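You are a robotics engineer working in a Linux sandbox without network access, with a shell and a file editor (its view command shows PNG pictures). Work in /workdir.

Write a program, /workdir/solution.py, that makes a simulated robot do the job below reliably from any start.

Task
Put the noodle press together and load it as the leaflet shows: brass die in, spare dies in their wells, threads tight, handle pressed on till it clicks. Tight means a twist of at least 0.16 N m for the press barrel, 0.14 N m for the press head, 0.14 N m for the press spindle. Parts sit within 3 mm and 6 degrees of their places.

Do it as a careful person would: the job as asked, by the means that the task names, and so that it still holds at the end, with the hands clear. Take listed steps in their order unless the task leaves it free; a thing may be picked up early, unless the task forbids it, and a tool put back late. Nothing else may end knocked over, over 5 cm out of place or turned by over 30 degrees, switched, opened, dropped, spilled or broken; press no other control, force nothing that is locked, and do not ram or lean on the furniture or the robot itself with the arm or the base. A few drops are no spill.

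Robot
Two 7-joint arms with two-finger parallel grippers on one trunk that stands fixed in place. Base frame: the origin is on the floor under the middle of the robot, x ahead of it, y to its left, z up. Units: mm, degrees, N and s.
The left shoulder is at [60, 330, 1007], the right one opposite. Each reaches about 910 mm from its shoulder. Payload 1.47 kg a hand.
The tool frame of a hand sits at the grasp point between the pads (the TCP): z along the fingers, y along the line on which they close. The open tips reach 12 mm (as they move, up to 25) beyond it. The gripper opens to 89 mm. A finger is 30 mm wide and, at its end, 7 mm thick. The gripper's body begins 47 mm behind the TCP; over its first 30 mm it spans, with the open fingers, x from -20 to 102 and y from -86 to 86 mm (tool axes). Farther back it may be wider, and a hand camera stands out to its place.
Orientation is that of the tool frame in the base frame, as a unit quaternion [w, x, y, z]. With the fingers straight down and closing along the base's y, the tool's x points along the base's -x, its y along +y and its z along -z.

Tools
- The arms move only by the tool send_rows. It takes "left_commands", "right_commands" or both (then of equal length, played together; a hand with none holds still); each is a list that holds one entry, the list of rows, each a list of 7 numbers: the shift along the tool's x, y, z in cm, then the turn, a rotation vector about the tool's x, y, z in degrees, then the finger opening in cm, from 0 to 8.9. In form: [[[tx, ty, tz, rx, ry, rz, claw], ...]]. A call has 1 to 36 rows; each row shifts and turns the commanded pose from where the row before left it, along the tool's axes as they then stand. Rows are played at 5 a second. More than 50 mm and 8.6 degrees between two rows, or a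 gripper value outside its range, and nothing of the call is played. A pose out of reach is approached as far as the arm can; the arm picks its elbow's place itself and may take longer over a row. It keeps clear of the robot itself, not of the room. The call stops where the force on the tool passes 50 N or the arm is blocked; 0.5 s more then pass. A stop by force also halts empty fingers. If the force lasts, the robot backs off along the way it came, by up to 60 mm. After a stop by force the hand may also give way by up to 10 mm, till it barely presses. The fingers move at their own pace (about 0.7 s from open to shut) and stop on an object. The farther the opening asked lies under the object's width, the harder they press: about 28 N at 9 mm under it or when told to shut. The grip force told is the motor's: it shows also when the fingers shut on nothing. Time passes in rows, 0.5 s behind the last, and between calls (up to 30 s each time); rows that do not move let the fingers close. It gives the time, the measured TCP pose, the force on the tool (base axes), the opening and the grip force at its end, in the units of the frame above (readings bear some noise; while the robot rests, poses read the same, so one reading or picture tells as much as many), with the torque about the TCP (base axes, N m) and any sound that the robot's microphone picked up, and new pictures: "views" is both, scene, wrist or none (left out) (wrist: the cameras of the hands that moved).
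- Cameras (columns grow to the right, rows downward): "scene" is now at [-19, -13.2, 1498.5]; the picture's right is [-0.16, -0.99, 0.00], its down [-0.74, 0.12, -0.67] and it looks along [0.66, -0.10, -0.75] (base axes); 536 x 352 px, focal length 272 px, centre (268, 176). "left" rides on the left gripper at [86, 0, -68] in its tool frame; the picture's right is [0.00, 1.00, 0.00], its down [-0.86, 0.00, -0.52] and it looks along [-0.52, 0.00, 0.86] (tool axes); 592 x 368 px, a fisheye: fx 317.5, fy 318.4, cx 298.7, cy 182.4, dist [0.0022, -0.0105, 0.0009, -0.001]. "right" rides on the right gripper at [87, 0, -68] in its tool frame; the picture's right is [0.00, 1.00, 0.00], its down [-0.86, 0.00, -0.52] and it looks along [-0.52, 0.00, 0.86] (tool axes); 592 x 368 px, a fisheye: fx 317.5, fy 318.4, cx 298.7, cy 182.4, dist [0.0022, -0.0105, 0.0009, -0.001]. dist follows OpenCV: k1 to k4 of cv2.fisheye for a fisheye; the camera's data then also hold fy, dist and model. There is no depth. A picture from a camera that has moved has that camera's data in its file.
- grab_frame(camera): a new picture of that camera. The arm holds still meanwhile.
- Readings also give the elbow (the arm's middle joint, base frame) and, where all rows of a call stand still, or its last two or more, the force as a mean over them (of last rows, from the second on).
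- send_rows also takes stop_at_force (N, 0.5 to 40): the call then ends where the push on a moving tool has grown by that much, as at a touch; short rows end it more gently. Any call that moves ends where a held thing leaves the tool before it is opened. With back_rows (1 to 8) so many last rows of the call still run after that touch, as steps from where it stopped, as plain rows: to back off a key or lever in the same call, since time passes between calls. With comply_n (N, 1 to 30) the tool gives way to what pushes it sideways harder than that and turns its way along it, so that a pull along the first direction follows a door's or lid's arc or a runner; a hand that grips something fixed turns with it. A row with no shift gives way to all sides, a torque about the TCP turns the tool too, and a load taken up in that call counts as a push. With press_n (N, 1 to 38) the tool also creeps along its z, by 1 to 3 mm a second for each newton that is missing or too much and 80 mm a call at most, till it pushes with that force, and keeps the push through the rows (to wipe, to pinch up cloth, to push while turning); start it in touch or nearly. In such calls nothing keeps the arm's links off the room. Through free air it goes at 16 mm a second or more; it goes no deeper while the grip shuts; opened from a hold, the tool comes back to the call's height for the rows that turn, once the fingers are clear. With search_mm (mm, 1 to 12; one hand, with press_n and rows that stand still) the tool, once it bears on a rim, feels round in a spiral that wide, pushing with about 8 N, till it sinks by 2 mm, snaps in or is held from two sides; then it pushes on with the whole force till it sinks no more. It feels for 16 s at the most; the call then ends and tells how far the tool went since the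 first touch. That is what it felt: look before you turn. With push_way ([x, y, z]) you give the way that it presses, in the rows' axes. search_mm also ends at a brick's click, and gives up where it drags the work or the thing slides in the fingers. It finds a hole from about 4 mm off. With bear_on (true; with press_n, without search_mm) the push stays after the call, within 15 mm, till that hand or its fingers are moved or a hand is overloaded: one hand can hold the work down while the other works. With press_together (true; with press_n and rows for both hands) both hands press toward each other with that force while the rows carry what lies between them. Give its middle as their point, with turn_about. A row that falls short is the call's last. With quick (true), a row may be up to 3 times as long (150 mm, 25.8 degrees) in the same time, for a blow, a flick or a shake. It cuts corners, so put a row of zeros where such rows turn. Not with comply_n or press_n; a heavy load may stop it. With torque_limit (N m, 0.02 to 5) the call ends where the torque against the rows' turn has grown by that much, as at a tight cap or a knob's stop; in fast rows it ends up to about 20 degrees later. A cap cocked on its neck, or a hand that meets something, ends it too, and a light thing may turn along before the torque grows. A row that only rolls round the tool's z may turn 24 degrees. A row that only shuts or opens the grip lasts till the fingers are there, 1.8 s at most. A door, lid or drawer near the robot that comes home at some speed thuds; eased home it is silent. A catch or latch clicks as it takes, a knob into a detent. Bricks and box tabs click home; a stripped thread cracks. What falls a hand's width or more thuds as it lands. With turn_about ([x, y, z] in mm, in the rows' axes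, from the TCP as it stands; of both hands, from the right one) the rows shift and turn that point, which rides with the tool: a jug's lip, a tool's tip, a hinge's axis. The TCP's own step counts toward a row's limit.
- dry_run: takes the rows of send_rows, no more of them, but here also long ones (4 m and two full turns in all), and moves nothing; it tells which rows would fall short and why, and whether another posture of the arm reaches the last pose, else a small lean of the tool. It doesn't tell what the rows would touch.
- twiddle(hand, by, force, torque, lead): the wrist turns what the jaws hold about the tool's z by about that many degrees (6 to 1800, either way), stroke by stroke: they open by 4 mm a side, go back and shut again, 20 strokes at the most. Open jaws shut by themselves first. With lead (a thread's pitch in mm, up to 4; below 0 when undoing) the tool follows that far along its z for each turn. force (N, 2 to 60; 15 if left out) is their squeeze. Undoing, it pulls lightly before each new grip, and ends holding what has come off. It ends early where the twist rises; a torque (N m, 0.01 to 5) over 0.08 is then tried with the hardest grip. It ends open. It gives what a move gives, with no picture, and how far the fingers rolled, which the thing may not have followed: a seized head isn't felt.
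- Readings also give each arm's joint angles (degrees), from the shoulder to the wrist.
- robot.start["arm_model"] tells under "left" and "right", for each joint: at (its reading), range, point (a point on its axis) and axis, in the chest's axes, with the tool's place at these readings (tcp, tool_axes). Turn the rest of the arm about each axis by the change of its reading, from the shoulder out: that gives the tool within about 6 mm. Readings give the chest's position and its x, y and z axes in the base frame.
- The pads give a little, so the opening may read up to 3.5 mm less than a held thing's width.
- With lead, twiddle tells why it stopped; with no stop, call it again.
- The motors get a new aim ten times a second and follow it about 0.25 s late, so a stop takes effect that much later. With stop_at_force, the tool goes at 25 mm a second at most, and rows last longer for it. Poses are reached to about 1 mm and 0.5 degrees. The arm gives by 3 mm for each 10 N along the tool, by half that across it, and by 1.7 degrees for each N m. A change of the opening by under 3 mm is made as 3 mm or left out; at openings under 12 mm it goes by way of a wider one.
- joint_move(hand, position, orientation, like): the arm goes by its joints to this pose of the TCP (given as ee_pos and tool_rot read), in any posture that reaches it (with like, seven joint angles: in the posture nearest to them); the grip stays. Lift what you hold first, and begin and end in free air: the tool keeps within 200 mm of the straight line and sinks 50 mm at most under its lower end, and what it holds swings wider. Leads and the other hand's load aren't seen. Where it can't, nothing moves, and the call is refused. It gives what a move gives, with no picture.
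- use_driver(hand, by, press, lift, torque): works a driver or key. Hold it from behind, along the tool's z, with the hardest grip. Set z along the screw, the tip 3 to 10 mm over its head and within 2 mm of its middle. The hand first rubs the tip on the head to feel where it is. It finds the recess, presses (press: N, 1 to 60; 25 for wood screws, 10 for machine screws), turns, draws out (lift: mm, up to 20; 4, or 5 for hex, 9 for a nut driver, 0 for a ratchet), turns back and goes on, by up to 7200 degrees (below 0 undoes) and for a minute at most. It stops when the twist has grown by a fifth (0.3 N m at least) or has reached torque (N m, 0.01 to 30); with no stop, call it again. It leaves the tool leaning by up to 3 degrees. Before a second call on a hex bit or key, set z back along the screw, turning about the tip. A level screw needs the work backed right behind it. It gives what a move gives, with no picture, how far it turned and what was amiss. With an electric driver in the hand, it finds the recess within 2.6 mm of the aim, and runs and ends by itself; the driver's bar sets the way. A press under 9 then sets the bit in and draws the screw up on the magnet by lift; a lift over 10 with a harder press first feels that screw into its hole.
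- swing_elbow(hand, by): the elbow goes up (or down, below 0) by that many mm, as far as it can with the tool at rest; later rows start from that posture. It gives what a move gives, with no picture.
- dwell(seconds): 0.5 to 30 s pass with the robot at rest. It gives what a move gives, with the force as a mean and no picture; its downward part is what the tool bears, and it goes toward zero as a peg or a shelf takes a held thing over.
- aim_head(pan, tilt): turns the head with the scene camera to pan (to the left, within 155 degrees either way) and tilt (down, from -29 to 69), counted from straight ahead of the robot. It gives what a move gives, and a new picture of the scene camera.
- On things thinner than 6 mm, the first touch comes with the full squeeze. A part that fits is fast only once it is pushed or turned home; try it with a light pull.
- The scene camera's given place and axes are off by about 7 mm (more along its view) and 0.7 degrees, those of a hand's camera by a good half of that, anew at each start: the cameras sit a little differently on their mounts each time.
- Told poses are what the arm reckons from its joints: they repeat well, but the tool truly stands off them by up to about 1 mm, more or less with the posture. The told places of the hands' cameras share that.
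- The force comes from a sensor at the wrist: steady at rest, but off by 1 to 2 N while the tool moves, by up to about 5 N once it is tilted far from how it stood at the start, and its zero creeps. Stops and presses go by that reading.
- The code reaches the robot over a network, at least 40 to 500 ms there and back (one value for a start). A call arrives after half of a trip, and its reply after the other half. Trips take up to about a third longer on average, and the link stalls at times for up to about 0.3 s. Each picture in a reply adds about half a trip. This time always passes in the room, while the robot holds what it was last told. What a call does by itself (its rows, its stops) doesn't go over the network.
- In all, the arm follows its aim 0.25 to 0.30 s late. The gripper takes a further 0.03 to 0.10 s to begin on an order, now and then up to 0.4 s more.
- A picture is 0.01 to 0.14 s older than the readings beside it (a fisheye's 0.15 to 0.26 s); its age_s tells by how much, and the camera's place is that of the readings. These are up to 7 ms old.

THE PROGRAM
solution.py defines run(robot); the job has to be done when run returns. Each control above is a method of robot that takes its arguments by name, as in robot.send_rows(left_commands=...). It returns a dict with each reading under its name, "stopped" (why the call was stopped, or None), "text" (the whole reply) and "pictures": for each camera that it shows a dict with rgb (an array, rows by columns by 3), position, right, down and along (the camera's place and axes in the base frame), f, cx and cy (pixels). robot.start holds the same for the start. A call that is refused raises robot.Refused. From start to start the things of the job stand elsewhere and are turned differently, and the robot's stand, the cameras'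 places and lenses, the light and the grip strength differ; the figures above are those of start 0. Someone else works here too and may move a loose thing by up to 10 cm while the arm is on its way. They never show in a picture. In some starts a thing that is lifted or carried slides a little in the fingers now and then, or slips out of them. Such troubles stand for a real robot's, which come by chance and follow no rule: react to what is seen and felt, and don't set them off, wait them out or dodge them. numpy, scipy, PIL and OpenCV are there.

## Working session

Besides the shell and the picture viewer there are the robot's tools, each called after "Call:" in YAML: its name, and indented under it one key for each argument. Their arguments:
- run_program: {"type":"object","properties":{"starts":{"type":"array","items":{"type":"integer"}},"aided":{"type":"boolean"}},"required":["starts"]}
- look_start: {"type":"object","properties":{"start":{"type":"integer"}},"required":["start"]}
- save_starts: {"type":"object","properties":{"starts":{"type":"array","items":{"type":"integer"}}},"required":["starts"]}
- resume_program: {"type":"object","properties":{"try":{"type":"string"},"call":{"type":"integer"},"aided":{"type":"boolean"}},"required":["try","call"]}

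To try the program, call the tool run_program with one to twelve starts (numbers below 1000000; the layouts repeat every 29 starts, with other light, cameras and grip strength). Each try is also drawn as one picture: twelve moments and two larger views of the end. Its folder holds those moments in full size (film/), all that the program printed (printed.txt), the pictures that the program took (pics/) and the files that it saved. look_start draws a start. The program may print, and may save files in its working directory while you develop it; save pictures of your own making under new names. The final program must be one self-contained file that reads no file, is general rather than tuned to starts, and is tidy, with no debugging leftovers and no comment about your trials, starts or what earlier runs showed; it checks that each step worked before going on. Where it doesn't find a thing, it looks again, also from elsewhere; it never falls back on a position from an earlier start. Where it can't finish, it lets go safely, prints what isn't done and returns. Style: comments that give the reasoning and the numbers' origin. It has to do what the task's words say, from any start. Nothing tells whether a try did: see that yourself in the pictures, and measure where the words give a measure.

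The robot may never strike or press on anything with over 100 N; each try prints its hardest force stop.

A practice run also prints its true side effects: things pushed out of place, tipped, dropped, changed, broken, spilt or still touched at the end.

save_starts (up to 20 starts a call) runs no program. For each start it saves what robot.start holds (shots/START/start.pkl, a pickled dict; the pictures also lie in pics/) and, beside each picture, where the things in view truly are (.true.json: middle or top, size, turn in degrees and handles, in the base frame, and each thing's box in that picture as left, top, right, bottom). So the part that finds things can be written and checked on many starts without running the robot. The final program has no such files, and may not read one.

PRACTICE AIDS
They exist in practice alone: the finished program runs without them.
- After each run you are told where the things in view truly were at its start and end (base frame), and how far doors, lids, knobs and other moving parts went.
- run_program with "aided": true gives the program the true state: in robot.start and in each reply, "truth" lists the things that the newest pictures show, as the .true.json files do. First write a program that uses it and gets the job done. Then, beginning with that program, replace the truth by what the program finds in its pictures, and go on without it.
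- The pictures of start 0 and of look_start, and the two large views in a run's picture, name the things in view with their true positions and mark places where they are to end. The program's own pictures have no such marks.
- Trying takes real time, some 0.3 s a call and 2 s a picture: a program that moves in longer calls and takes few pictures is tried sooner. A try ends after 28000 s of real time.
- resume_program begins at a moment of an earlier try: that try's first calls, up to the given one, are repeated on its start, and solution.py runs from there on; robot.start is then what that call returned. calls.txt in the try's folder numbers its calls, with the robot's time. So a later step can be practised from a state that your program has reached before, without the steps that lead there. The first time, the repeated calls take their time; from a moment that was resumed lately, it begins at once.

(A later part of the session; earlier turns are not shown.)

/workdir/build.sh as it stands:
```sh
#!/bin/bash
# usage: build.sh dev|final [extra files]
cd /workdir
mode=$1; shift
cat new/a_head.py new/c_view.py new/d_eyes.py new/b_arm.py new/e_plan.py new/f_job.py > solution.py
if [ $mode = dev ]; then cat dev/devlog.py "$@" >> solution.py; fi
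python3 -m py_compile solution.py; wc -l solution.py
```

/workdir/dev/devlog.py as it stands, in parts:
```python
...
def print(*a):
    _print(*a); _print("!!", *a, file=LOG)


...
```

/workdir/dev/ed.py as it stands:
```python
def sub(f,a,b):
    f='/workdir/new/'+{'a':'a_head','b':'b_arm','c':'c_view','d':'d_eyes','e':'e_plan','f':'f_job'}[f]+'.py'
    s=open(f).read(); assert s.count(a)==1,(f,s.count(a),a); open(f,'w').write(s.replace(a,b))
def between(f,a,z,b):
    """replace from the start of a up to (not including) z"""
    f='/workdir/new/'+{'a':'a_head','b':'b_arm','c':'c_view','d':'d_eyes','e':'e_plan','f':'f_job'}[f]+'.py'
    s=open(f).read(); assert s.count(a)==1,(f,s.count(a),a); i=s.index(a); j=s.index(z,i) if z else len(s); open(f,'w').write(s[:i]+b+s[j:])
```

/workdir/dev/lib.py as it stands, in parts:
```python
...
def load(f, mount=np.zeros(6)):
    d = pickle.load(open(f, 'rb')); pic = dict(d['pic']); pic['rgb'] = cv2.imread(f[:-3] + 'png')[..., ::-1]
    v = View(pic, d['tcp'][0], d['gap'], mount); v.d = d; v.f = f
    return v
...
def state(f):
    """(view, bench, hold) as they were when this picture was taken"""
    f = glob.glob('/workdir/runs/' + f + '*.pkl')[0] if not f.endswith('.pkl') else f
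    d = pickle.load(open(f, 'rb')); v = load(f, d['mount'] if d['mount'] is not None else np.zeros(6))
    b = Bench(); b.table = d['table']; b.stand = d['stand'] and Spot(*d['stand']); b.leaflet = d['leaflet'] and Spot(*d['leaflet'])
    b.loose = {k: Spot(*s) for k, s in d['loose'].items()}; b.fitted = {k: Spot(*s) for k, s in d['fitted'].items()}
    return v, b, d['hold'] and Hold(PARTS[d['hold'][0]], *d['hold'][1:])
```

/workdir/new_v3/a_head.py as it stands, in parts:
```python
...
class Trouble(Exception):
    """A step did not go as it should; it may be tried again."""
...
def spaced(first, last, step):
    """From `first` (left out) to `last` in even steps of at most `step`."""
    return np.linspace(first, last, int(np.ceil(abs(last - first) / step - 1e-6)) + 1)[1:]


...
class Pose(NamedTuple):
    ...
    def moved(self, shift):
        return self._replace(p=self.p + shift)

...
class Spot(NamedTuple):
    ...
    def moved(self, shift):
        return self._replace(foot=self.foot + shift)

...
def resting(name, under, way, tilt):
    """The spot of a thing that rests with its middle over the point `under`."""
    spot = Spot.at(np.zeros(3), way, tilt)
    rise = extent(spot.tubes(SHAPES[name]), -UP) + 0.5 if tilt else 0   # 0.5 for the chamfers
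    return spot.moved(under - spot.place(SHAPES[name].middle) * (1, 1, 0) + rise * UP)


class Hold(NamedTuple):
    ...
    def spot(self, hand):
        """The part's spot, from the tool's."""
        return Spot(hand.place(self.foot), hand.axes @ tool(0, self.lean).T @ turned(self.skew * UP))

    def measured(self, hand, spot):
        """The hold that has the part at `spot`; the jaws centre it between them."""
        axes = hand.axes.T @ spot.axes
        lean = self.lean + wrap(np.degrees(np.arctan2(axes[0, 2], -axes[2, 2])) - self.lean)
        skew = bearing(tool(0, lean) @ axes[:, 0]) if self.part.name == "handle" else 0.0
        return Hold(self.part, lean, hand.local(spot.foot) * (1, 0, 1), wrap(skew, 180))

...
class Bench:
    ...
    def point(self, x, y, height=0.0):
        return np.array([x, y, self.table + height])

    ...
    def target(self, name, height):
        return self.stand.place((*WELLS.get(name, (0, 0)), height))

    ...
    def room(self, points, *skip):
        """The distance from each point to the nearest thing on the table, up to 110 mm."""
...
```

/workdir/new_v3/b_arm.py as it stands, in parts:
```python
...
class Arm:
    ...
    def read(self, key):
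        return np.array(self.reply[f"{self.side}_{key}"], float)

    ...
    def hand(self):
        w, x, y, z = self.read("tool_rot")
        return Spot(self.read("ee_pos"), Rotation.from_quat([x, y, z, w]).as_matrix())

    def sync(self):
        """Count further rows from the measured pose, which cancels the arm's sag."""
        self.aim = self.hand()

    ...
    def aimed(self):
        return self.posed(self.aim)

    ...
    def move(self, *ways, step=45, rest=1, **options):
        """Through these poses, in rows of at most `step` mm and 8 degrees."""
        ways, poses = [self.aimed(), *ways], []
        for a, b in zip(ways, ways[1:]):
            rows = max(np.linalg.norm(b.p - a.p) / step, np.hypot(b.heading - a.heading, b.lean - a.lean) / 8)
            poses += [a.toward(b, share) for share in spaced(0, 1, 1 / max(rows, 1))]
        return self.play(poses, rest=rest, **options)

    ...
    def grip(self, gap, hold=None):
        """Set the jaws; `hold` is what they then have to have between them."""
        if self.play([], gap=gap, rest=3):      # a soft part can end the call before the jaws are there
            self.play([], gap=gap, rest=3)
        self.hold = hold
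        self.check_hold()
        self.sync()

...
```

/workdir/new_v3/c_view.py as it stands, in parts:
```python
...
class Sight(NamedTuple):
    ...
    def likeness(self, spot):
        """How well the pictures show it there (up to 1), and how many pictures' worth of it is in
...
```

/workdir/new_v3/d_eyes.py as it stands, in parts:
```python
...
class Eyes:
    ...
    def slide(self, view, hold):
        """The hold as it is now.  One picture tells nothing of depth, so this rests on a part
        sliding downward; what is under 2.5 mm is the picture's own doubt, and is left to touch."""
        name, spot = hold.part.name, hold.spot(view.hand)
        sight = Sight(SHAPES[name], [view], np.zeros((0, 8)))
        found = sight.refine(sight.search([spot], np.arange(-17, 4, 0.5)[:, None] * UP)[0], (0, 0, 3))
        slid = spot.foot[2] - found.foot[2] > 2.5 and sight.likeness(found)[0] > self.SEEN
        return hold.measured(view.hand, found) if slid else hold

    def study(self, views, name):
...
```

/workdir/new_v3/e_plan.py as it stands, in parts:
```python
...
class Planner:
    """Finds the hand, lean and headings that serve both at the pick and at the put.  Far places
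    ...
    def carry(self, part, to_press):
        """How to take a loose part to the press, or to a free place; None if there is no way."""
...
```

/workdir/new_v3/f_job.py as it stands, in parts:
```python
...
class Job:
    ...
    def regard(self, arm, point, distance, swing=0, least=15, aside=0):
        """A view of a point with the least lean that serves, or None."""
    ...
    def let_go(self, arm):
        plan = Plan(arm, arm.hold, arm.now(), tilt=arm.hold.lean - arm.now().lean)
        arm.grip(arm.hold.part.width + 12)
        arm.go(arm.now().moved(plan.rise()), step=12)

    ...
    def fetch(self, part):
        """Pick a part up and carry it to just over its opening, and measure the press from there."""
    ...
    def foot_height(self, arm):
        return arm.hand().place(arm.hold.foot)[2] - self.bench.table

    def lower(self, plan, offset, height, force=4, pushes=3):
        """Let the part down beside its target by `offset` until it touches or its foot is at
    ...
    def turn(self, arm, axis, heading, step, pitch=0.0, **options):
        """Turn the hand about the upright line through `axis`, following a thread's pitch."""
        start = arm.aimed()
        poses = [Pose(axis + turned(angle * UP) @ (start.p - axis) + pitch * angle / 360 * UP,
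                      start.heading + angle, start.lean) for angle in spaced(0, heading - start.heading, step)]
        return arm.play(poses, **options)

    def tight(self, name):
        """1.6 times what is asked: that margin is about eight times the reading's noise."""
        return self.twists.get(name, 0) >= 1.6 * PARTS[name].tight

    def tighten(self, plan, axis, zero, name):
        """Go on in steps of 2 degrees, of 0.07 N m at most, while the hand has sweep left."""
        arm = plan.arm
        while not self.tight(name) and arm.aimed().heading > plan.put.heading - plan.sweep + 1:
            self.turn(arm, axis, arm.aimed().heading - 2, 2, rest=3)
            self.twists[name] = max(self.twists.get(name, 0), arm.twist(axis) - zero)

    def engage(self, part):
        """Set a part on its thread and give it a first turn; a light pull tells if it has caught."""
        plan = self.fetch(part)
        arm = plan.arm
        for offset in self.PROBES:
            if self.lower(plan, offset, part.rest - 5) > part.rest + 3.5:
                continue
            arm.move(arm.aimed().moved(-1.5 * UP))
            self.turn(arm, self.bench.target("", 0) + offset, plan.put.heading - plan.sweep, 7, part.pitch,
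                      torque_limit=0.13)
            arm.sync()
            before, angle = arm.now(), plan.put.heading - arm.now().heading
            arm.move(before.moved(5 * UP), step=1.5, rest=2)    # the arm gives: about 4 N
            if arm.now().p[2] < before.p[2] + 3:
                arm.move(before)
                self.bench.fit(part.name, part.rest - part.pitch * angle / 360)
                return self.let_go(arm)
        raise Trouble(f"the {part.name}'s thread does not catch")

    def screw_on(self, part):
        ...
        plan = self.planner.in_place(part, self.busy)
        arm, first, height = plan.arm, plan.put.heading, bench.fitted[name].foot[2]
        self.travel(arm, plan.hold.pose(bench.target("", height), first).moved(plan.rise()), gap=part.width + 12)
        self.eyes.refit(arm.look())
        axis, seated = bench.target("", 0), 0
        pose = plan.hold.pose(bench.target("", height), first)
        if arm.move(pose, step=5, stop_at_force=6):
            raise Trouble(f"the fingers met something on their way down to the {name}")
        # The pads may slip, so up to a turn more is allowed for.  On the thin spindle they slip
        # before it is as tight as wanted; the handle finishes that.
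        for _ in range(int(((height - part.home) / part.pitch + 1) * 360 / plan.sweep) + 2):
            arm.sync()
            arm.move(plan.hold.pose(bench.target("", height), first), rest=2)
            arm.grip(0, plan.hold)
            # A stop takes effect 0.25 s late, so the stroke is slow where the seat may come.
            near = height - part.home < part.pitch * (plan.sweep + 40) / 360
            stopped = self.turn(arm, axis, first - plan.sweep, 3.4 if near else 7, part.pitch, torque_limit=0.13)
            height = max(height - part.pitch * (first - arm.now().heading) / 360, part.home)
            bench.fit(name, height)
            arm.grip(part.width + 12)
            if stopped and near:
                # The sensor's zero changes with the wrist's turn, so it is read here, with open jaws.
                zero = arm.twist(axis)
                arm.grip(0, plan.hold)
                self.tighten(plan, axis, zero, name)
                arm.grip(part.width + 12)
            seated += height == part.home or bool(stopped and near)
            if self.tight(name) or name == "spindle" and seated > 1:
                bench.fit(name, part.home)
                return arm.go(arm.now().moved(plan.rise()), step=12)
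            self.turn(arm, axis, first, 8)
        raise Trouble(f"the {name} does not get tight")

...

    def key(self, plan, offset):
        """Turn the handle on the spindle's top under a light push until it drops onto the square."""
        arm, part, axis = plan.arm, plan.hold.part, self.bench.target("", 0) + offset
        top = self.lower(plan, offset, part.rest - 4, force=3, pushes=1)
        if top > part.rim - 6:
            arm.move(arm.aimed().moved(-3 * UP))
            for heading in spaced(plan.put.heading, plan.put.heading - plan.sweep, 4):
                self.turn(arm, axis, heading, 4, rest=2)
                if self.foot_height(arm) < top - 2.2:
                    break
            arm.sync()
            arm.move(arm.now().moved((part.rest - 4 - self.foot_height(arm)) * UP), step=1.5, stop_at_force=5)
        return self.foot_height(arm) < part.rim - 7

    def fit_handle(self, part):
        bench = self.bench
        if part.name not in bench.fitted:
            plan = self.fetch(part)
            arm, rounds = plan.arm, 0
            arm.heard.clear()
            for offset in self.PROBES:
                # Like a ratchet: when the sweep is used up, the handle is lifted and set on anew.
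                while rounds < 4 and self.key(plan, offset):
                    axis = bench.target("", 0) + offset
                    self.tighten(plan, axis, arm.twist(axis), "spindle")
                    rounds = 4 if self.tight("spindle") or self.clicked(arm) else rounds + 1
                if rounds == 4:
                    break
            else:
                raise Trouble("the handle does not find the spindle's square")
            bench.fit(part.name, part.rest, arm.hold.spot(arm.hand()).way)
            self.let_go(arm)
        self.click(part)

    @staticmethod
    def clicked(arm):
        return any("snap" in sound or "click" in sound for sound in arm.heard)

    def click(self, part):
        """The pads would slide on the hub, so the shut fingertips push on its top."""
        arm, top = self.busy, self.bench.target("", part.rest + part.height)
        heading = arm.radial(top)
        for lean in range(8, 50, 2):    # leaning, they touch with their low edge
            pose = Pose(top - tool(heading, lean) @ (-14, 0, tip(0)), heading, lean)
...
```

```bash
cd /workdir; python3 - <<'E'
exec(open('dev/ed.py').read())
sub('d','''        slid = spot.foot[2] - found.foot[2] > 2.5 and sight.likeness(found)[0] > self.SEEN
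        return hold.measured(view.hand, found) if slid else hold
''','''        # What lies below the part is round too, so the new place has to show it clearly better.
        better = sight.likeness(found)[0] > max(self.SEEN, sight.likeness(spot)[0] + 0.08)
        return hold.measured(view.hand, found) if better and spot.foot[2] - found.foot[2] > 2.5 else hold
''')
between('f','    def tight(self, name):','    def engage(self, part):','''    def tighten(self, plan, axis, zero, name):
        """Go on in steps of 2 degrees, of about 0.1 N m, while the hand has sweep left.  Tells whether
        the twist got to 1.6 times what is asked: that margin is about eight times the reading's noise."""
        arm = plan.arm
        while arm.aimed().heading > plan.put.heading - plan.sweep + 1:
            self.turn(arm, axis, arm.aimed().heading - 2, 2, rest=3)
            twist = arm.twist(axis) - zero
            self.twists[name] = max(self.twists.get(name, 0), twist)
            if twist >= 1.6 * PARTS[name].tight:
                return True
        return False

''')
sub('f','''        # The pads may slip, so up to a turn more is allowed for.  On the thin spindle they slip
        # before it is as tight as wanted; the handle finishes that.
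        for _ in range(int(((height - part.home) / part.pitch + 1) * 360 / plan.sweep) + 2):
''','''        # Pads slip and strokes are cut short, so twice the thread's turns are allowed for.
        for _ in range(int(((height - part.home) / part.pitch + 0.5) * 720 / plan.sweep) + 2):
''')
sub('f','''            if stopped and near:
                # The sensor's zero changes with the wrist's turn, so it is read here, with open jaws.
                zero = arm.twist(axis)
                arm.grip(0, plan.hold)
                self.tighten(plan, axis, zero, name)
                arm.grip(part.width + 12)
            seated += height == part.home or bool(stopped and near)
            if self.tight(name) or name == "spindle" and seated > 1:
''','''            tight = False
            if stopped and near:
                # The sensor's zero changes with the wrist's turn, so it is read here, with open jaws.
                zero = arm.twist(axis)
                arm.grip(0, plan.hold)
                tight = self.tighten(plan, axis, zero, name)
                arm.grip(part.width + 12)
            # On the thin spindle the pads may slip before it is tight; the handle finishes that.
            seated += height == part.home or bool(stopped and near)
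            if tight or name == "spindle" and seated > 1:
''')
between('f','    def key(self, plan, offset):','    @staticmethod\n    def clicked','''    def key(self, plan, offset):
        """Turn the handle on the spindle's top under a light push until it drops onto the square."""
        arm, part, axis = plan.arm, plan.hold.part, self.bench.target("", 0) + offset
        top = self.lower(plan, offset, part.rest - 4, force=3, pushes=1)
        if top > part.rim - 6:
            zero = arm.twist(axis)
            arm.move(arm.aimed().moved(-3 * UP))
            for heading in spaced(plan.put.heading, plan.put.heading - plan.sweep, 4):
                self.turn(arm, axis, heading, 4, rest=2)
                if arm.twist(axis) - zero > 0.1:    # just on, and wedged: back to the middle of its play
                    self.turn(arm, axis, heading + 7, 7, rest=2)
                    break
                if self.foot_height(arm) < top - 2.2:
                    break
            # Friction may hold it halfway; each push starts afresh from where the square has led the hand.
            for _ in range(3):
                before = self.foot_height(arm)
                arm.sync()
                arm.move(arm.now().moved((part.rest - 4 - before) * UP), step=1.5, stop_at_force=5)
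                if not part.rest + 2 < self.foot_height(arm) < before - 1:
                    break
        return self.foot_height(arm) < part.rim - 7

    def fit_handle(self, part):
        bench = self.bench
        if part.name not in bench.fitted:
            plan = self.fetch(part)
            arm = plan.arm
            arm.heard.clear()
            offset = next((offset for offset in self.PROBES if self.key(plan, offset)), None)
            if offset is None:
                raise Trouble("the handle does not find the spindle's square")
            # A handle that has given way in the jaws is as low as one that is on the square, but it
            # cannot twist the spindle.  Like a ratchet it is set on anew when the sweep is used up.
            axis, rounds = bench.target("", 0) + offset, 0
            while not self.tighten(plan, axis, arm.twist(axis), "spindle") and not self.clicked(arm):
                rounds += 1
                self.turn(arm, axis, arm.aimed().heading + 5, 5)
                if rounds > 4 or not self.key(plan, offset):
                    raise Trouble("the handle does not tighten the spindle")
            bench.fit(part.name, part.rest, arm.hold.spot(arm.hand()).way)
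            self.let_go(arm)
        self.click(part)

''')
E
grep -n "self.tight(" new/*.py; sed -n '/def examine/,/def stand_up/p' new/f_job.py; grep -h "study" runs/03[56]*/log.txt | awk '{print $4}' | sort | uniq -c
```

```text
    def examine(self, name):
        """Look at a fallen part from three sides."""
        middle = self.bench.loose[name].place(SHAPES[name].middle)
        arm = min(self.arms, key=lambda arm: np.linalg.norm(middle - arm.shoulder) - 100 * (arm is self.busy))
        views = [self.regard(arm, middle, 210, *how) for how in ((-55, 10), (55, 10), (0, 30))]
        views = [view for view in views if view is not None]
        if views:
            self.eyes.study(views, name)

    def stand_up(self, part):
      6 n1
     10 n2
     33 n3
```

```bash
cd /workdir; cat dev/t14.py | head -30; cat > dev/t22.py <<'E'
exec(open('/workdir/dev/lib.py').read())
class R: start=pickle.load(open(sorted(glob.glob('/workdir/shots/*/start.pkl'))[0],'rb'))
arms=[Arm(R,'left'),Arm(R,'right')]
v,b,_=state(glob.glob('/workdir/runs/049_start203/v0*pick_barrel.pkl')[-1])
name=sys.argv[1]; part=PARTS[name]; tilt=float(sys.argv[2]) if len(sys.argv)>2 else part.lies[0]
b.loose={}
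if name in('spindle','handle'):
    for n in('barrel','head'): b.fit(n,PARTS[n].home)
P=Planner(b,arms)
t=time.time()
for x in range(860,520,-50):
    row=[]
    for y in range(350,-451,-100):
        if b.room(b.point(x,y,20)[None])[0]<45: row.append(' .'); continue
        n=0
        for way in range(0,360,45):
            b.loose={name:resting(name,b.point(x,y),way,tilt)}
            n+=P.carry(part._replace(low=part.band[0]+2 if part.band[0] else -np.inf),False) is not None or (name=='spindle' and P.carry(part,True) is not None)
        row.append('%2d'%n)
    print(x,*row,flush=True)
print(time.time()-t)
E
export OMP_NUM_THREADS=1 OPENBLAS_NUM_THREADS=1; (timeout 560 python3 dev/t22.py barrel > /tmp/a.txt 2>&1 &  timeout 560 python3 dev/t22.py spindle > /tmp/b.txt 2>&1; wait); cat /tmp/a.txt /tmp/b.txt
```

```text
from lib import *
L=pickle.load(open('/workdir/dev/layouts.pkl','rb'))
LONG = {"stand": "noodle press stand", "barrel": "press barrel", "dough": "dough roll", "piston": "press piston","head": "press head", "spindle": "press spindle", "handle": "press handle"}
class R: pass
def setup(i):
    r=R(); r.start=pickle.load(open(f'/workdir/shots/{i}/start.pkl','rb')); j=Job(r); b=j.bench; K=L[i]
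    b.stand=true_spot(K[LONG['stand']],'stand'); b.loose={n:true_spot(K[LONG.get(n,n)],n) for n in PARTS}; b.loose['holder']=b.loose['spindle']
    b.leaflet=Spot.at((max(K[LONG['handle']]['centre'][0]+45,K[LONG['head']]['centre'][0]+45,b.stand.foot[0]+130),-80,735),0)
    return j
def put(arm,pose):
    q=Rotation.from_matrix(pose.axes).as_quat(); arm.reply=dict(arm.reply); arm.reply[arm.side+'_ee_pos']=pose.p; arm.reply[arm.side+'_tool_rot']=[q[3],*q[:3]]; arm.sync()
if __name__=='__main__':
  for i in range(int(sys.argv[1]),29,2):
    j=setup(i); b=j.bench; out=[]; tp=tr=0; worst=99
    for a in j.arms: put(a,j.home(a))
    def go(arm,pose,gap):
        global tr,worst
        t0=time.time()
        try:
            ways=route(b,arm,pose,gap)
            balls=np.vstack([hand_balls(arm.hold.part.width), arm.hold.balls()]) if arm.hold else hand_balls(gap)
            worst=min([worst]+[b.clearance(w,balls)[0] for w in ways[1:-1]])
        except Trouble as e: out.append('ROUTE!')
        tr+=time.time()-t0; put(arm,pose); arm.gap=gap
    for n,part in PARTS.items():
        t0=time.time(); p=j.planner.carry(part,True); tp+=time.time()-t0
        if p is None: out.append(n+' FAIL'); b.fit(n,part.home); continue
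        arm=p.arm; g=p.grasp(b.loose[n]); s=f"{n[:3]} {arm.side[0]}{p.hold.lean:+d} {g.heading-arm.radial(g.p):+.0f} {p.sweep or round(p.put.heading-arm.radial(p.put.p))}"+(f" o{p.opening:.0f}" if n=='handle' else '')
        go(arm,j.backed(arm,g.moved(p.rise()),80),p.opening); go(arm,g.moved(p.rise()),p.opening)
        del b.loose[n]; arm.hold=p.hold; put(arm,g.moved((11+17*(n=="spindle"))*UP))
860  6  6  4  4  2  .  .  .  3
810  6  6  6  .  .  .  6  .  6
760  8  8  8  .  .  .  8  8  8
710  8  8  8  .  .  .  8  8  8
660  8  8  8  .  .  .  8  8  8
610  8  8  8  8  8  8  8  8  8
560  8  8  8  8  8  8  8  8  8
300.43549704551697
860  6  5  4  1  0  .  .  .  2
810  6  6  6  .  .  .  6  .  6
760  8  8  8  .  .  .  8  8  8
710  8  8  8  .  .  .  8  8  8
660  8  8  8  .  .  .  8  8  8
610  8  8  8  8  8  8  8  8  8
560  8  8  8  8  8  8  8  8  8
174.84586119651794
```

```bash
cd /workdir; python3 - <<'E'
exec(open('dev/ed.py').read())
sub('f','''        views = [self.regard(arm, middle, 210, *how) for how in ((-55, 10), (55, 10), (0, 30))]
        views = [view for view in views if view is not None]
        if views:
''','''        views = [self.regard(arm, middle, 210, swing, least) or self.regard(arm, middle, 260, swing / 2, least)
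                 for swing, least in ((-55, 10), (55, 10), (0, 30))]
        views = [view for view in views if view is not None]
        if views:
''')
E
./build.sh dev dev/x2.py
```

```text
1869 solution.py
```

Call:
run_program:
  starts: [36,37,38,39,40,41]
  aided: true

```text
start 36: the program ran to its end; ended at 1473 s after 785 calls; force stops 0; side effects: none; picture: runs/054_start36/film.png
truly, at the start (base frame, mm): noodle press stand middle [732.0, -52.0, 765.0], turned -77.0 degrees; brass die middle [549.0, 37.0, 744.0], turned -76.0 degrees; dough roll middle [574.0, -150.0, 757.0], turned -114.0 degrees; press piston middle [661.0, -423.0, 747.0], turned -100.0 degrees; silver die middle [601.0, -255.0, 744.0], turned -69.0 degrees; black die middle [594.0, 162.0, 744.0], turned -104.0 degrees; press barrel middle [687.0, 293.0, 780.0], turned -62.0 degrees; press head middle [715.0, 181.0, 751.0], turned -71.0 degrees; press spindle middle [765.0, -365.0, 773.0], turned -90.0 degrees; press handle middle [750.0, -275.0, 745.0], turned -62.0 degrees
truly, at the end (base frame, mm): noodle press stand middle [732.0, -52.0, 765.0], turned -77.0 degrees; silver die middle [736.0, -124.0, 757.0], turned -55.0 degrees; black die middle [705.0, 13.0, 757.0], turned -56.0 degrees; press barrel middle [732.0, -52.0, 833.0], turned -41.0 degrees; press head middle [732.0, -52.0, 885.0], turned -44.0 degrees; press spindle middle [732.0, -52.0, 911.0], turned -96.0 degrees; press handle middle [732.0, -52.0, 947.0], turned -12.0 degrees
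Trouble: the brass die is not in the left hand.
Trouble: the brass die is no longer where it was.
Trouble: the left hand did not arrive (17 mm off).
Trouble: the dough is not in the right hand.
Trouble: the piston is not in the right hand.
Trouble: the handle is not in the right hand.
The press is assembled and loaded.

start 37: the program ran to its end; ended at 1089 s after 603 calls; force stops 0; side effects: none; picture: runs/054_start37/film.png
truly, at the start (base frame, mm): noodle press stand middle [724.0, -65.0, 765.0], turned -93.0 degrees; brass die middle [560.0, 32.0, 744.0], turned -109.0 degrees; dough roll middle [553.0, -118.0, 757.0], turned -96.0 degrees; press piston middle [619.0, -399.0, 747.0], turned -95.0 degrees; silver die middle [590.0, -217.0, 744.0], turned -124.0 degrees; black die middle [561.0, 146.0, 744.0], turned -126.0 degrees; press barrel middle [783.0, 230.0, 780.0], turned -110.0 degrees; press head middle [721.0, 135.0, 751.0], turned -81.0 degrees; press spindle middle [765.0, -365.0, 773.0], turned -90.0 degrees; press handle middle [719.0, -284.0, 745.0], turned -93.0 degrees
truly, at the end (base frame, mm): noodle press stand middle [724.0, -65.0, 765.0], turned -93.0 degrees; press piston middle [725.0, -66.0, 861.0], turned -62.0 degrees; silver die middle [708.0, -135.0, 757.0], turned -118.0 degrees; black die middle [716.0, 5.0, 757.0], turned 121.0 degrees; press barrel middle [724.0, -65.0, 832.0], turned 142.0 degrees; press head middle [731.0, 60.0, 760.0], turned -69.0 degrees; press spindle middle [765.0, -365.0, 773.0], turned -90.0 degrees; press handle middle [719.0, -284.0, 745.0], turned -93.0 degrees
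Trouble: the left hand did not arrive (16 mm off).
Trouble: the barrel is not in the left hand.
Trouble: the dough is not in the right hand.
Trouble: the head is not in the left hand.
Trouble: no hand can take the head where it is.
Trouble: the fingers met something on their way down to the head.
Trouble: no hand can take the head where it is.
Trouble: no hand can take the head where it is.
Trouble: no hand can take the head where it is.
Trouble: no hand can take the head where it is.
Trouble: no hand can take the head where it is.
Trouble: the left hand did not arrive (9 mm off).
Trouble: the left hand did not arrive (8 mm off).
Not done: head, spindle, handle.

start 38: the program ran to its end; ended at 1081 s after 534 calls; force stops 0; side effects: noodle barrel on the floor; picture: runs/054_start38/film.png
truly, at the start (base frame, mm): noodle press stand middle [726.0, -50.0, 765.0], turned -81.0 degrees; brass die middle [564.0, 46.0, 744.0], turned -73.0 degrees; dough roll middle [534.0, -157.0, 757.0], turned -85.0 degrees; press piston middle [656.0, -429.0, 747.0], turned -75.0 degrees; silver die middle [630.0, -265.0, 744.0], turned -125.0 degrees; black die middle [623.0, 239.0, 744.0], turned -105.0 degrees; press barrel middle [733.0, 232.0, 780.0], turned -63.0 degrees; press head middle [758.0, 126.0, 751.0], turned -78.0 degrees; press spindle middle [765.0, -365.0, 773.0], turned -90.0 degrees; press handle middle [754.0, -271.0, 745.0], turned -69.0 degrees
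truly, at the end (base frame, mm): noodle press stand middle [726.0, -50.0, 765.0], turned -81.0 degrees; brass die middle [724.0, -50.0, 800.0], turned -39.0 degrees; dough roll middle [534.0, -157.0, 757.0], turned -85.0 degrees; press piston middle [656.0, -429.0, 747.0], turned -75.0 degrees; silver die middle [724.0, -121.0, 757.0], turned 150.0 degrees; black die middle [703.0, 18.0, 757.0], turned -122.0 degrees; press barrel middle [216.0, 496.0, 30.0], turned 179.0 degrees; press head middle [759.0, 125.0, 751.0], turned -78.0 degrees; press spindle middle [765.0, -365.0, 773.0], turned -90.0 degrees; press handle middle [754.0, -271.0, 745.0], turned -69.0 degrees
Trouble: the brass die is not in the left hand.
Trouble: the barrel is not in the left hand.
Trouble: the barrel is not to be seen.
Trouble: the barrel is not to be seen.
Trouble: the barrel is not to be seen.
Trouble: the barrel is not to be seen.
Trouble: the barrel is not to be seen.
Trouble: the barrel is not to be seen.
Trouble: the barrel is not to be seen.
Trouble: the black die cannot be brought to where a hand can use it.
Trouble: the black die is not in the left hand.
Trouble: the silver die is not in the right hand.
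Not done: barrel, dough, piston, head, spindle, handle.

start 39: the program ran to its end; ended at 1678 s after 876 calls; force stops 0; side effects: none; picture: runs/054_start39/film.png
truly, at the start (base frame, mm): noodle press stand middle [705.0, -50.0, 765.0], turned -70.0 degrees; brass die middle [569.0, -14.0, 744.0], turned -93.0 degrees; dough roll middle [575.0, -225.0, 757.0], turned -93.0 degrees; press piston middle [593.0, -381.0, 747.0], turned -121.0 degrees; silver die middle [654.0, -299.0, 744.0], turned -77.0 degrees; black die middle [542.0, 106.0, 744.0], turned -98.0 degrees; press barrel middle [715.0, 245.0, 780.0], turned -123.0 degrees; press head middle [745.0, 146.0, 751.0], turned -77.0 degrees; press spindle middle [765.0, -365.0, 773.0], turned -90.0 degrees; press handle middle [754.0, -265.0, 745.0], turned -116.0 degrees
truly, at the end (base frame, mm): noodle press stand middle [705.0, -50.0, 765.0], turned -70.0 degrees; silver die middle [718.0, -119.0, 757.0], turned -67.0 degrees; black die middle [670.0, 13.0, 757.0], turned 119.0 degrees; press barrel middle [705.0, -50.0, 833.0], turned -39.0 degrees; press head middle [705.0, -50.0, 885.0], turned -71.0 degrees; press spindle middle [705.0, -50.0, 911.0], turned 157.0 degrees; press handle middle [705.0, -50.0, 947.0], turned 61.0 degrees
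Trouble: the left hand did not arrive (16 mm off).
Trouble: the dough is not in the right hand.
Trouble: the piston is not in the right hand.
Trouble: the spindle is not in the right hand.
Trouble: no hand can take the spindle where it is.
Trouble: the handle is not in the right hand.
Trouble: the handle is not to be seen.
Trouble: the handle is not to be seen.
Trouble: the black die is not in the left hand.
The press is assembled and loaded.

start 40: the program ran to its end; ended at 1155 s after 464 calls; force stops 0; side effects: none; picture: runs/054_start40/film.png
truly, at the start (base frame, mm): noodle press stand middle [684.0, -53.0, 765.0], turned -80.0 degrees; brass die middle [625.0, 107.0, 744.0], turned -113.0 degrees; dough roll middle [616.0, -209.0, 757.0], turned -100.0 degrees; press piston middle [727.0, -251.0, 747.0], turned -83.0 degrees; silver die middle [590.0, -305.0, 744.0], turned -110.0 degrees; black die middle [588.0, 227.0, 744.0], turned -113.0 degrees; press barrel middle [756.0, 294.0, 780.0], turned -119.0 degrees; press head middle [758.0, 171.0, 751.0], turned -75.0 degrees; press spindle middle [765.0, -365.0, 773.0], turned -90.0 degrees; press handle middle [817.0, -248.0, 745.0], turned -62.0 degrees
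truly, at the end (base frame, mm): noodle press stand middle [684.0, -53.0, 765.0], turned -80.0 degrees; brass die middle [684.0, -54.0, 796.0], turned -79.0 degrees; dough roll middle [616.0, -209.0, 757.0], turned -100.0 degrees; press piston middle [727.0, -251.0, 747.0], turned -83.0 degrees; silver die middle [684.0, -124.0, 757.0], turned -91.0 degrees; black die middle [661.0, 13.0, 757.0], turned -117.0 degrees; press barrel middle [810.0, 34.0, 765.0], turned -78.0 degrees; press head middle [758.0, 171.0, 751.0], turned -75.0 degrees; press spindle middle [765.0, -365.0, 773.0], turned -90.0 degrees; press handle middle [817.0, -248.0, 745.0], turned -62.0 degrees
Trouble: the brass die is not in the left hand.
Trouble: the barrel is not in the left hand.
Trouble: the barrel is not in the left hand.
Trouble: the barrel is no longer where it was.
Trouble: the barrel is no longer where it was.
Trouble: the barrel is no longer where it was.
Trouble: the barrel is no longer where it was.
Trouble: the barrel is no longer where it was.
Trouble: the barrel is no longer where it was.
Trouble: the black die is not in the left hand.
Not done: barrel, dough, piston, head, spindle, handle.

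start 41: the program ran to its end; ended at 1722 s after 867 calls; force stops 0; side effects: noodle handle was dropped, not set down; noodle spindle was dropped, not set down; noodle head was dropped, not set down; picture: runs/054_start41/film.png
truly, at the start (base frame, mm): noodle press stand middle [695.0, -43.0, 765.0], turned -79.0 degrees; brass die middle [565.0, 18.0, 744.0], turned -96.0 degrees; dough roll middle [549.0, -158.0, 757.0], turned -76.0 degrees; press piston middle [618.0, -381.0, 747.0], turned -82.0 degrees; silver die middle [540.0, -244.0, 744.0], turned -122.0 degrees; black die middle [580.0, 204.0, 744.0], turned -64.0 degrees; press barrel middle [776.0, 228.0, 780.0], turned -123.0 degrees; press head middle [716.0, 125.0, 751.0], turned -90.0 degrees; press spindle middle [765.0, -365.0, 773.0], turned -90.0 degrees; press handle middle [722.0, -269.0, 745.0], turned -109.0 degrees
truly, at the end (base frame, mm): noodle press stand middle [695.0, -43.0, 765.0], turned -79.0 degrees; silver die middle [696.0, -114.0, 757.0], turned -111.0 degrees; black die middle [670.0, 24.0, 757.0], turned -67.0 degrees; press barrel middle [695.0, -43.0, 833.0], turned -85.0 degrees; press head middle [695.0, -43.0, 885.0], turned -4.0 degrees; press spindle middle [695.0, -43.0, 911.0], turned -122.0 degrees; press handle middle [695.0, -43.0, 947.0], turned 52.0 degrees
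Trouble: the dough is not in the right hand.
Trouble: the piston is not in the right hand.
Trouble: the right hand did not arrive (9 mm off).
Trouble: the head is not in the left hand.
Trouble: the spindle is not in the right hand.
Trouble: the spindle is no longer where it was.
Trouble: the handle is not in the right hand.
Trouble: the black die is not in the left hand.
The press is assembled and loaded.
```

```bash
cd /workdir/runs; for d in 054_start3[678] 054_start40; do echo == $d; grep -E '^(##|!!|\* v.* study)' $d/log.txt | cut -c1-150; done
```

```text
== 054_start36
!! Trouble: the brass die is not in the left hand.
* v034_r_regard_brass_die study n3 lk0.83 [618.4   0.6 735.1] err[-0.6 -0.4  0.1]
!! Trouble: the brass die is no longer where it was.
* v047_l_regard_brass_die study n3 lk0.80 [606.9  62.1 735.1] err[-1.1  0.1  0.1]
## INJECT barrel at 4/18 foot [790.0 207.7 748.1] rel [115.7 240.1  13.0] 
!! Trouble: the left hand did not arrive (17 mm off).
* v067_l_regard_barrel study n3 lk0.79 [582.5 297.0 735.1] err[-0.5  0.0  0.1]
## INJECT dough at 6/14 foot [667.6 -91.4 834.7] rel [-70.6 -23.5  99.6] 
!! Trouble: the dough is not in the right hand.
* v085_l_regard_dough study n3 lk0.62 [624.3  13.9 756.4] err[-1.4 -0.5 -0.6] tilt 90/92 way -160/103.0
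* v090_l_regard_dough study n3 lk0.76 [602.8 330.4 735.1] err[-1.2 -0.6  0.1]
## INJECT piston at 16/20 foot [ 718.4 -109.9  890.2] rel [-24.7 -53.2 155.1] thud
!! Trouble: the piston is not in the right hand.
* v108_r_regard_piston study n3 lk0.73 [ 670.7 -165.0  758.2] err[ 0.2 -0.5  0.2] tilt 90/90 way -135/135.0
* v114_r_regard_piston study n3 lk0.90 [ 602.2 -391.8  735.1] err[0.2 0.2 0.1] tilt 0/180 way -6/16.0
## INJECT handle at 16/22 foot [ 736.7 -107.6  934.9] rel [ -8.1 -55.8 199.8] 
!! Trouble: the handle is not in the right hand.
* v143_r_regard_handle study n3 lk0.66 [ 762.7 -200.5  735.1] err[0.7 0.5 0.1] tilt 0/0 way -188/-8.0
!! The press is assembled and loaded.
== 054_start37
## INJECT barrel at 13/16 foot [731.4 -28.2 832.9] rel [ 5.3 37.3 98.8] 
!! Trouble: the left hand did not arrive (16 mm off).
!! Trouble: the barrel is not in the left hand.
* v040_r_regard_barrel study n3 lk0.76 [704.2  78.4 823.0] err[-0.8 -0.6 -2.0] tilt 180/180 way 0/106.0 [3s]
* v046_l_regard_barrel study n3 lk0.48 [624.0 311.1 767.2] err[-0.7 -1.0  0.1] tilt 94/94 way -126/141.0
* v052_l_regard_barrel study n3 lk0.75 [615.5 298.9 734.0] err[-0.5 -0.1 -1.0] [4s]
## INJECT dough at 1/14 foot [ 585.7 -107.8  760.0] rel [-135.5  -49.9   26.0] 
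!! Trouble: the dough is not in the right hand.
* v070_r_regard_dough study n3 lk0.71 [ 569.8 -113.2  734.0] err[-1.2 -0.2 -1.0]
## INJECT head at 3/15 foot [725.0  65.5 789.3] rel [ -5.3 131.4  55.2] 
!! Trouble: the head is not in the left hand.
* v093_r_regard_head study n3 lk0.80 [729.4  50.2 753.2] err[ -0.6  -4.8 -22.8] tilt 180/19 way -3/-72.0
!! Trouble: no hand can take the head where it is.
* v104_l_regard_head study n3 lk0.80 [728.2  50.8 754.5] err[ -1.8  -4.2 -21.5] tilt 180/19 way -3/-72.0
!! Trouble: the fingers met something on their way down to the head.
* v117_r_regard_head study n3 lk0.79 [729.1  49.8 752.8] err[ -0.9  -5.2 -23.2] tilt 180/19 way 0/-72.0
!! Trouble: no hand can take the head where it is.
* v128_l_regard_head study n3 lk0.78 [728.2  51.1 754.8] err[ -1.8  -3.9 -21.2] tilt 180/19 way 1/-72.0
!! Trouble: no hand can take the head where it is.
* v139_r_regard_head study n3 lk0.78 [729.3  51.7 748.5] err[ -0.7  -3.3 -27.5] tilt 180/19 way 0/-72.0
!! Trouble: no hand can take the head where it is.
* v150_l_regard_head study n3 lk0.78 [727.9  51.3 754.8] err[ -2.1  -3.7 -21.2] tilt 180/19 way 1/-72.0
!! Trouble: no hand can take the head where it is.
* v161_r_regard_head study n3 lk0.78 [729.1  50.6 753.5] err[ -0.9  -4.4 -22.5] tilt 180/19 way -5/-72.0
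!! Trouble: no hand can take the head where it is.
!! Trouble: the left hand did not arrive (9 mm off).
!! Trouble: the left hand did not arrive (8 mm off).
* v185_l_regard_black_die study n3 lk0.84 [601.0 120.2 734.0] err[ 0.0  0.2 -1.0]
!! Not done: head, spindle, handle.
== 054_start38
## INJECT brass die at 9/10 foot [725.2 -51.0 811.0] rel [-0.6 -0.3 76.5] 
!! Trouble: the brass die is not in the left hand.
## INJECT barrel at 4/15 foot [730.6 158.7 788.6] rel [ 37.0 205.4  54.1] 
!! Trouble: the barrel is not in the left hand.
!! Trouble: the barrel is not to be seen.
!! Trouble: the barrel is not to be seen.
!! Trouble: the barrel is not to be seen.
!! Trouble: the barrel is not to be seen.
!! Trouble: the barrel is not to be seen.
!! Trouble: the barrel is not to be seen.
!! Trouble: the barrel is not to be seen.
* v105_l_regard_black_die study n3 lk0.84 [600.9 240.0 734.5] err[-0.1 -1.0 -0.5]
* v111_l_regard_black_die study n3 lk0.84 [600.0 239.8 734.5] err[-0.0 -1.2 -0.5]
* v117_l_regard_black_die study n3 lk0.85 [599.3 239.6 734.5] err[ 0.3 -0.4 -0.5]
* v123_l_regard_black_die study n3 lk0.84 [600.9 240.4 734.5] err[-0.1 -0.6 -0.5]
* v129_l_regard_black_die study n3 lk0.83 [600.5 240.5 734.5] err[ 0.5 -0.5 -0.5]
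!! Trouble: the black die cannot be brought to where a hand can use it.
* v143_l_regard_black_die study n3 lk0.84 [601.0 240.3 734.5] err[-0.0 -0.7 -0.5]
## INJECT black die at 3/13 foot [633.3 170.9 749.1] rel [-57.9 232.8  14.6] 
!! Trouble: the black die is not in the left hand.
* v158_l_regard_black_die study n3 lk0.85 [615.3 176.3 734.5] err[ 0.3 -0.7 -0.5]
## INJECT silver die at 6/9 foot [ 702.8 -152.4  766.1] rel [-36.5 -97.9  31.6] 
!! Trouble: the silver die is not in the right hand.
* v179_r_regard_silver_die study n3 lk0.73 [ 702.7 -166.2  742.5] err[-0.9 -0.3 -1.1] tilt 21/24 way -83/-134.0
* v185_r_regard_silver_die study n3 lk0.86 [ 600.3 -270.2  734.5] err[-1.7 -0.2 -0.5]
!! Not done: barrel, dough, piston, head, spindle, handle.
== 054_start40
## INJECT brass die at 5/9 foot [663.9   1.3 818.5] rel [-10.5  56.8  84.0] 
!! Trouble: the brass die is not in the left hand.
* v034_r_regard_brass_die study n3 lk0.90 [659.5  13.0 746.3] err[-1.5  0.0 -1.7]
* v040_l_regard_brass_die study n3 lk0.85 [600.8 360.4 734.5] err[-0.2  0.4 -0.5]
!! Trouble: the barrel is not in the left hand.
* v058_l_regard_barrel study n3 lk0.83 [815.6 312.8 734.5] err[-0.4  0.8 -0.5]
## INJECT barrel at 16/20 foot [704.3   2.5 819.8] rel [29.3 51.0 85.3] 
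!! Trouble: the barrel is not in the left hand.
* v072_r_regard_barrel study n3 lk0.59 [765.6  26.4 767.7] err[-0.2  0.3 -0.5] tilt 94/94 way 10/-78.0
!! Trouble: the barrel is no longer where it was.
* v084_r_regard_barrel study n3 lk0.58 [765.7  26.4 767.7] err[-0.1  0.3 -0.5] tilt 94/94 way 10/-78.0
!! Trouble: the barrel is no longer where it was.
* v096_r_regard_barrel study n3 lk0.59 [765.5  26.4 767.7] err[-0.3  0.2 -0.5] tilt 94/94 way 10/-78.0 [5s]
!! Trouble: the barrel is no longer where it was.
* v108_r_regard_barrel study n3 lk0.59 [765.7  26.3 767.7] err[-0.1  0.1 -0.5] tilt 94/94 way 10/-78.0
!! Trouble: the barrel is no longer where it was.
* v120_r_regard_barrel study n3 lk0.56 [765.8  26.6 767.7] err[-0.0  0.5 -0.5] tilt 94/94 way 10/-78.0
!! Trouble: the barrel is no longer where it was.
* v132_r_regard_barrel study n3 lk0.59 [765.5  26.4 767.7] err[-0.3  0.2 -0.5] tilt 94/94 way 10/-78.0
!! Trouble: the barrel is no longer where it was.
## INJECT black die at 9/12 foot [648.4  49.4 765.5] rel [-17.4 107.0  31.0] 
!! Trouble: the black die is not in the left hand.
* v156_r_regard_black_die study n3 lk0.82 [644.4  69.7 734.5] err[-0.6  1.7 -0.5]
!! Not done: barrel, dough, piston, head, spindle, handle.
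```

```bash
cd /workdir/runs; for d in 054_start39 054_start41; do echo == $d; grep -E '^(##|!!|\* v.* study)' $d/log.txt | cut -c1-150; done; grep -B3 "did not arrive" 054*/log.txt | cut -c9-190
```

```text
== 054_start39
## INJECT barrel at 14/15 foot [704.1 -49.5 819.2] rel [-0.3  0.2 84.5] 
!! Trouble: the left hand did not arrive (16 mm off).
* v040_r_regard_barrel study n3 lk0.75 [705.2 -49.5 794.9] err[0.2 0.5 1.9] [4s]
* v046_r_regard_barrel study n3 lk0.78 [ 599.8 -509.2  734.7] err[-0.2  0.8 -0.3]
## INJECT dough at 6/15 foot [ 654.4 -117.4  820.5] rel [-70.9 -45.5  85.8] 
!! Trouble: the dough is not in the right hand.
* v064_r_regard_dough study n3 lk0.61 [ 620.2 -135.4  756.0] err[-3.0 -1.4 -1.0] tilt 90/92 way -164/-74.0
* v069_r_regard_dough study n3 lk0.76 [ 612.8 -512.7  734.7] err[-0.2  0.3 -0.3]
## INJECT piston at 4/18 foot [ 623.2 -288.1  775.2] rel [-159.5 -194.9   40.5] 
!! Trouble: the piston is not in the right hand.
* v087_r_regard_piston study n3 lk0.91 [ 555.6 -284.0  734.7] err[-0.4 -0.0 -0.3] tilt 0/180 way 2/-67.0
## INJECT spindle at 12/18 foot [ 719.9 -128.0  858.5] rel [-13.7 -78.1 123.8] thud
!! Trouble: the spindle is not in the right hand.
* v111_l_regard_spindle study n3 lk0.41 [654.6 -61.3 785.0] err[-86.2  37.0   0.9] tilt 131/90 way -69/98.0
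!! Trouble: no hand can take the spindle where it is.
* v122_r_regard_spindle study n3 lk0.42 [ 714.3 -130.6  752.5] err[ 0.8 -0.7 -2.6] tilt 84/90 way 7/98.0
* v128_r_regard_spindle study n3 lk0.36 [ 624.7 -388.5  740.7] err[-0.8 -0.1 -0.4] tilt 84/84 way -128/-32.0
## INJECT handle at 18/18 foot [705.6 -50.8 965.1] rel [  0.0  -0.8 230.4] thud
!! Trouble: the handle is not in the right hand.
!! Trouble: the handle is not to be seen.
!! Trouble: the handle is not to be seen.
* v166_r_regard_handle study n3 lk0.39 [ 606.1 -423.7  758.5] err[-0.9  0.3  0.5] tilt 180/90 way -11/170.0
* v172_r_regard_handle study n3 lk0.56 [ 605.6 -429.3  789.5] err[-0.2 -0.0 -1.5] tilt 90/90 way -219/-103.0
* v178_r_regard_handle study n3 lk0.67 [ 606.2 -419.5  734.7] err[-0.8  0.5 -0.3] tilt 0/0 way -50/-50.0
## INJECT black die at 5/8 foot [637.6  34.5 771.8] rel [-33.8 103.5  37.1] 
!! Trouble: the black die is not in the left hand.
* v197_r_regard_black_die study n3 lk0.78 [623.1  47.6 740.8] err[-0.9 -0.4 -1.2] tilt 0/20 way -1/-91.0
* v203_l_regard_black_die study n3 lk0.85 [603.3 150.4 734.7] err[-0.7  0.4 -0.3]
!! The press is assembled and loaded.
== 054_start41
## INJECT dough at 6/14 foot [636.5 -88.7 833.9] rel [-66.5 -33.8  99.3] 
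!! Trouble: the dough is not in the right hand.
* v043_l_regard_dough study n3 lk0.55 [613.7  17.4 755.9] err[-0.3  0.3 -1.1] tilt 90/88 way -182/-100.0
* v048_l_regard_dough study n3 lk0.71 [600.9 329.9 734.6] err[ 0.9 -0.1 -0.4]
## INJECT piston at 20/21 foot [697.0 -42.6 893.7] rel [  1.4  -0.2 159.1] 
!! Trouble: the piston is not in the right hand.
* v066_l_regard_piston study n3 lk0.91 [695.3 -44.8 878.3] err[ 0.3 -0.8  9.3] tilt 0/155 way -0/74.0
!! Trouble: the right hand did not arrive (9 mm off).
* v080_r_regard_piston study n3 lk0.89 [ 588.7 -385.8  734.6] err[-0.3  0.2 -0.4] tilt 0/180 way 0/31.0
## INJECT head at 9/14 foot [704.7  31.9 889.5] rel [ 24.0  70.4 154.9] thud
!! Trouble: the head is not in the left hand.
* v099_r_regard_head study n3 lk0.65 [709.7  46.4 750.5] err[-0.3  0.4 -0.5] tilt 0/5 way 0/-83.0
* v105_l_regard_head study n3 lk0.77 [601.1 329.4 734.6] err[ 1.1 -0.6 -0.4]
## INJECT spindle at 16/19 foot [703.9 -80.5 902.5] rel [  1.3 -38.6 167.9] thud
!! Trouble: the spindle is not in the right hand.
* v124_l_regard_spindle study n3 lk0.25 [433.6 314.7 739.6] err[-200.6  497.4   -5.4] tilt 84/98 way -1/-147.0 [3s]
!! Trouble: the spindle is no longer where it was.
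* v136_r_regard_spindle study n3 lk0.37 [ 655.0 -149.1  744.7] err[-0.1  0.1 -0.4] tilt 84/98 way -63/-147.0
* v142_r_regard_spindle study n3 lk0.29 [ 628.6 -316.9  738.0] err[-1.5  0.2 -3.0] tilt 84/84 way -128/141.0
* v148_r_regard_spindle study n3 lk0.36 [ 622.1 -328.5  740.5] err[-0.2  0.0 -0.5] tilt 84/84 way -121/144.0
## INJECT handle at 13/19 foot [ 705.4 -132.2  933.1] rel [ -7.2 -90.5 198.5] thud
!! Trouble: the handle is not in the right hand.
* v167_r_regard_handle study n3 lk0.39 [ 760.7 -183.0  758.1] err[0.7 1.0 0.1] tilt 180/90 way 58/-122.0
* v173_r_regard_handle study n3 lk0.62 [ 611.1 -362.1  789.4] err[ 0.8  0.5 -1.6] tilt 90/90 way -214/-96.0
* v179_r_regard_handle study n3 lk0.66 [ 601.0 -362.3  734.6] err[ 0.0  0.7 -0.4] tilt 0/0 way -38/-38.0
## INJECT black die at 7/11 foot [646.1  72.5 761.7] rel [-26.1 122.7  27.1] 
!! Trouble: the black die is not in the left hand.
* v198_r_regard_black_die study n3 lk0.81 [642.9  85.0 734.6] err[-0.1  0.0 -0.4]
!! The press is assembled and loaded.
t36/log.txt-* v056_l_fetch_barrel slide lk0.22 by[0.0 0.0 0.0] err[17.8  2.7 11.7]
t36/log.txt-* v056_l_fetch_barrel refit lk0.52 err[-1.0 -0.6  0.1]
t36/log.txt- lower<engage t273 l n3 h10 l25 d[ 1.3  0.6 17.3] F[-4.8  4.7 15.9] Tz-0.08 g52.8/28 foot82.3  
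t36/log.txt:!! Trouble: the left hand did not arrive (17 mm off).

t37/log.txt-* v029_l_fetch_barrel slide lk0.16 by[0.0 0.0 0.0] err[-2.1 -0.3 26.3]
t37/log.txt-* v029_l_fetch_barrel refit lk0.44 err[-0.2 -0.2 -1.0]
t37/log.txt- lower<engage t138 l n3 h9 l25 d[ 0.8  0.1 16.2] F[-12.2   7.5  17.0] Tz-0.04 g52.8/28 foot81.2  
t37/log.txt:!! Trouble: the left hand did not arrive (16 mm off).

t37/log.txt-* v174_l_fetch_black_die slide lk0.46 by[0.0 0.0 0.0] err[ 0.1 -1.0 -0.6]
t37/log.txt-* v174_l_fetch_black_die refit lk0.46 err[-0.7 -1.5 -1.0]
t37/log.txt- lower<set_in t955 l n2 h86 l-19 d[ 1.9 -1.4  9.2] F[-3.4  0.2  9.9] Tz0.08 g45.2/28 foot30.7  
t37/log.txt:!! Trouble: the left hand did not arrive (9 mm off).
t37/log.txt- free_hand t958 l n7 h86 l-19 d[-2.3  1.1 -8.6] F[-1.4  0.7 -0.5] Tz0.06 g45.2/28 foot47.1  
t37/log.txt:!! Trouble: the left hand did not arrive (8 mm off).

t39/log.txt-* v029_l_fetch_barrel slide lk0.21 by[0.0 0.0 0.0] err[-0.9  0.3 26.2]
t39/log.txt-* v029_l_fetch_barrel refit lk0.57 err[ 0.4  0.5 -0.3]
t39/log.txt- lower<engage t146 l n2 h9 l16 d[ 0.8  0.3 15.9] F[-8.6  5.0 15.4] Tz-0.05 g54.0/28 foot80.9  
t39/log.txt:!! Trouble: the left hand did not arrive (16 mm off).

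t41/log.txt- pick<stand_up t496 r n0 h30 l10 d[ 0.4 -0.6  0.5] F[ 0.3 -1.9  0.8] Tz0.02 g48.5/28  
t41/log.txt-* v069_r_pick_piston locate lk0.39 err[11.7  7.2  9.3] tilt 0/155 way -0/74.0
t41/log.txt- pick<stand_up t497 r n2 h30 l10 d[-0.5  1.0  0.0] F[-0.7 -1.1  0.5] Tz0.01 g48.5/28 foot154.7  
t41/log.txt:!! Trouble: the right hand did not arrive (9 mm off).
```

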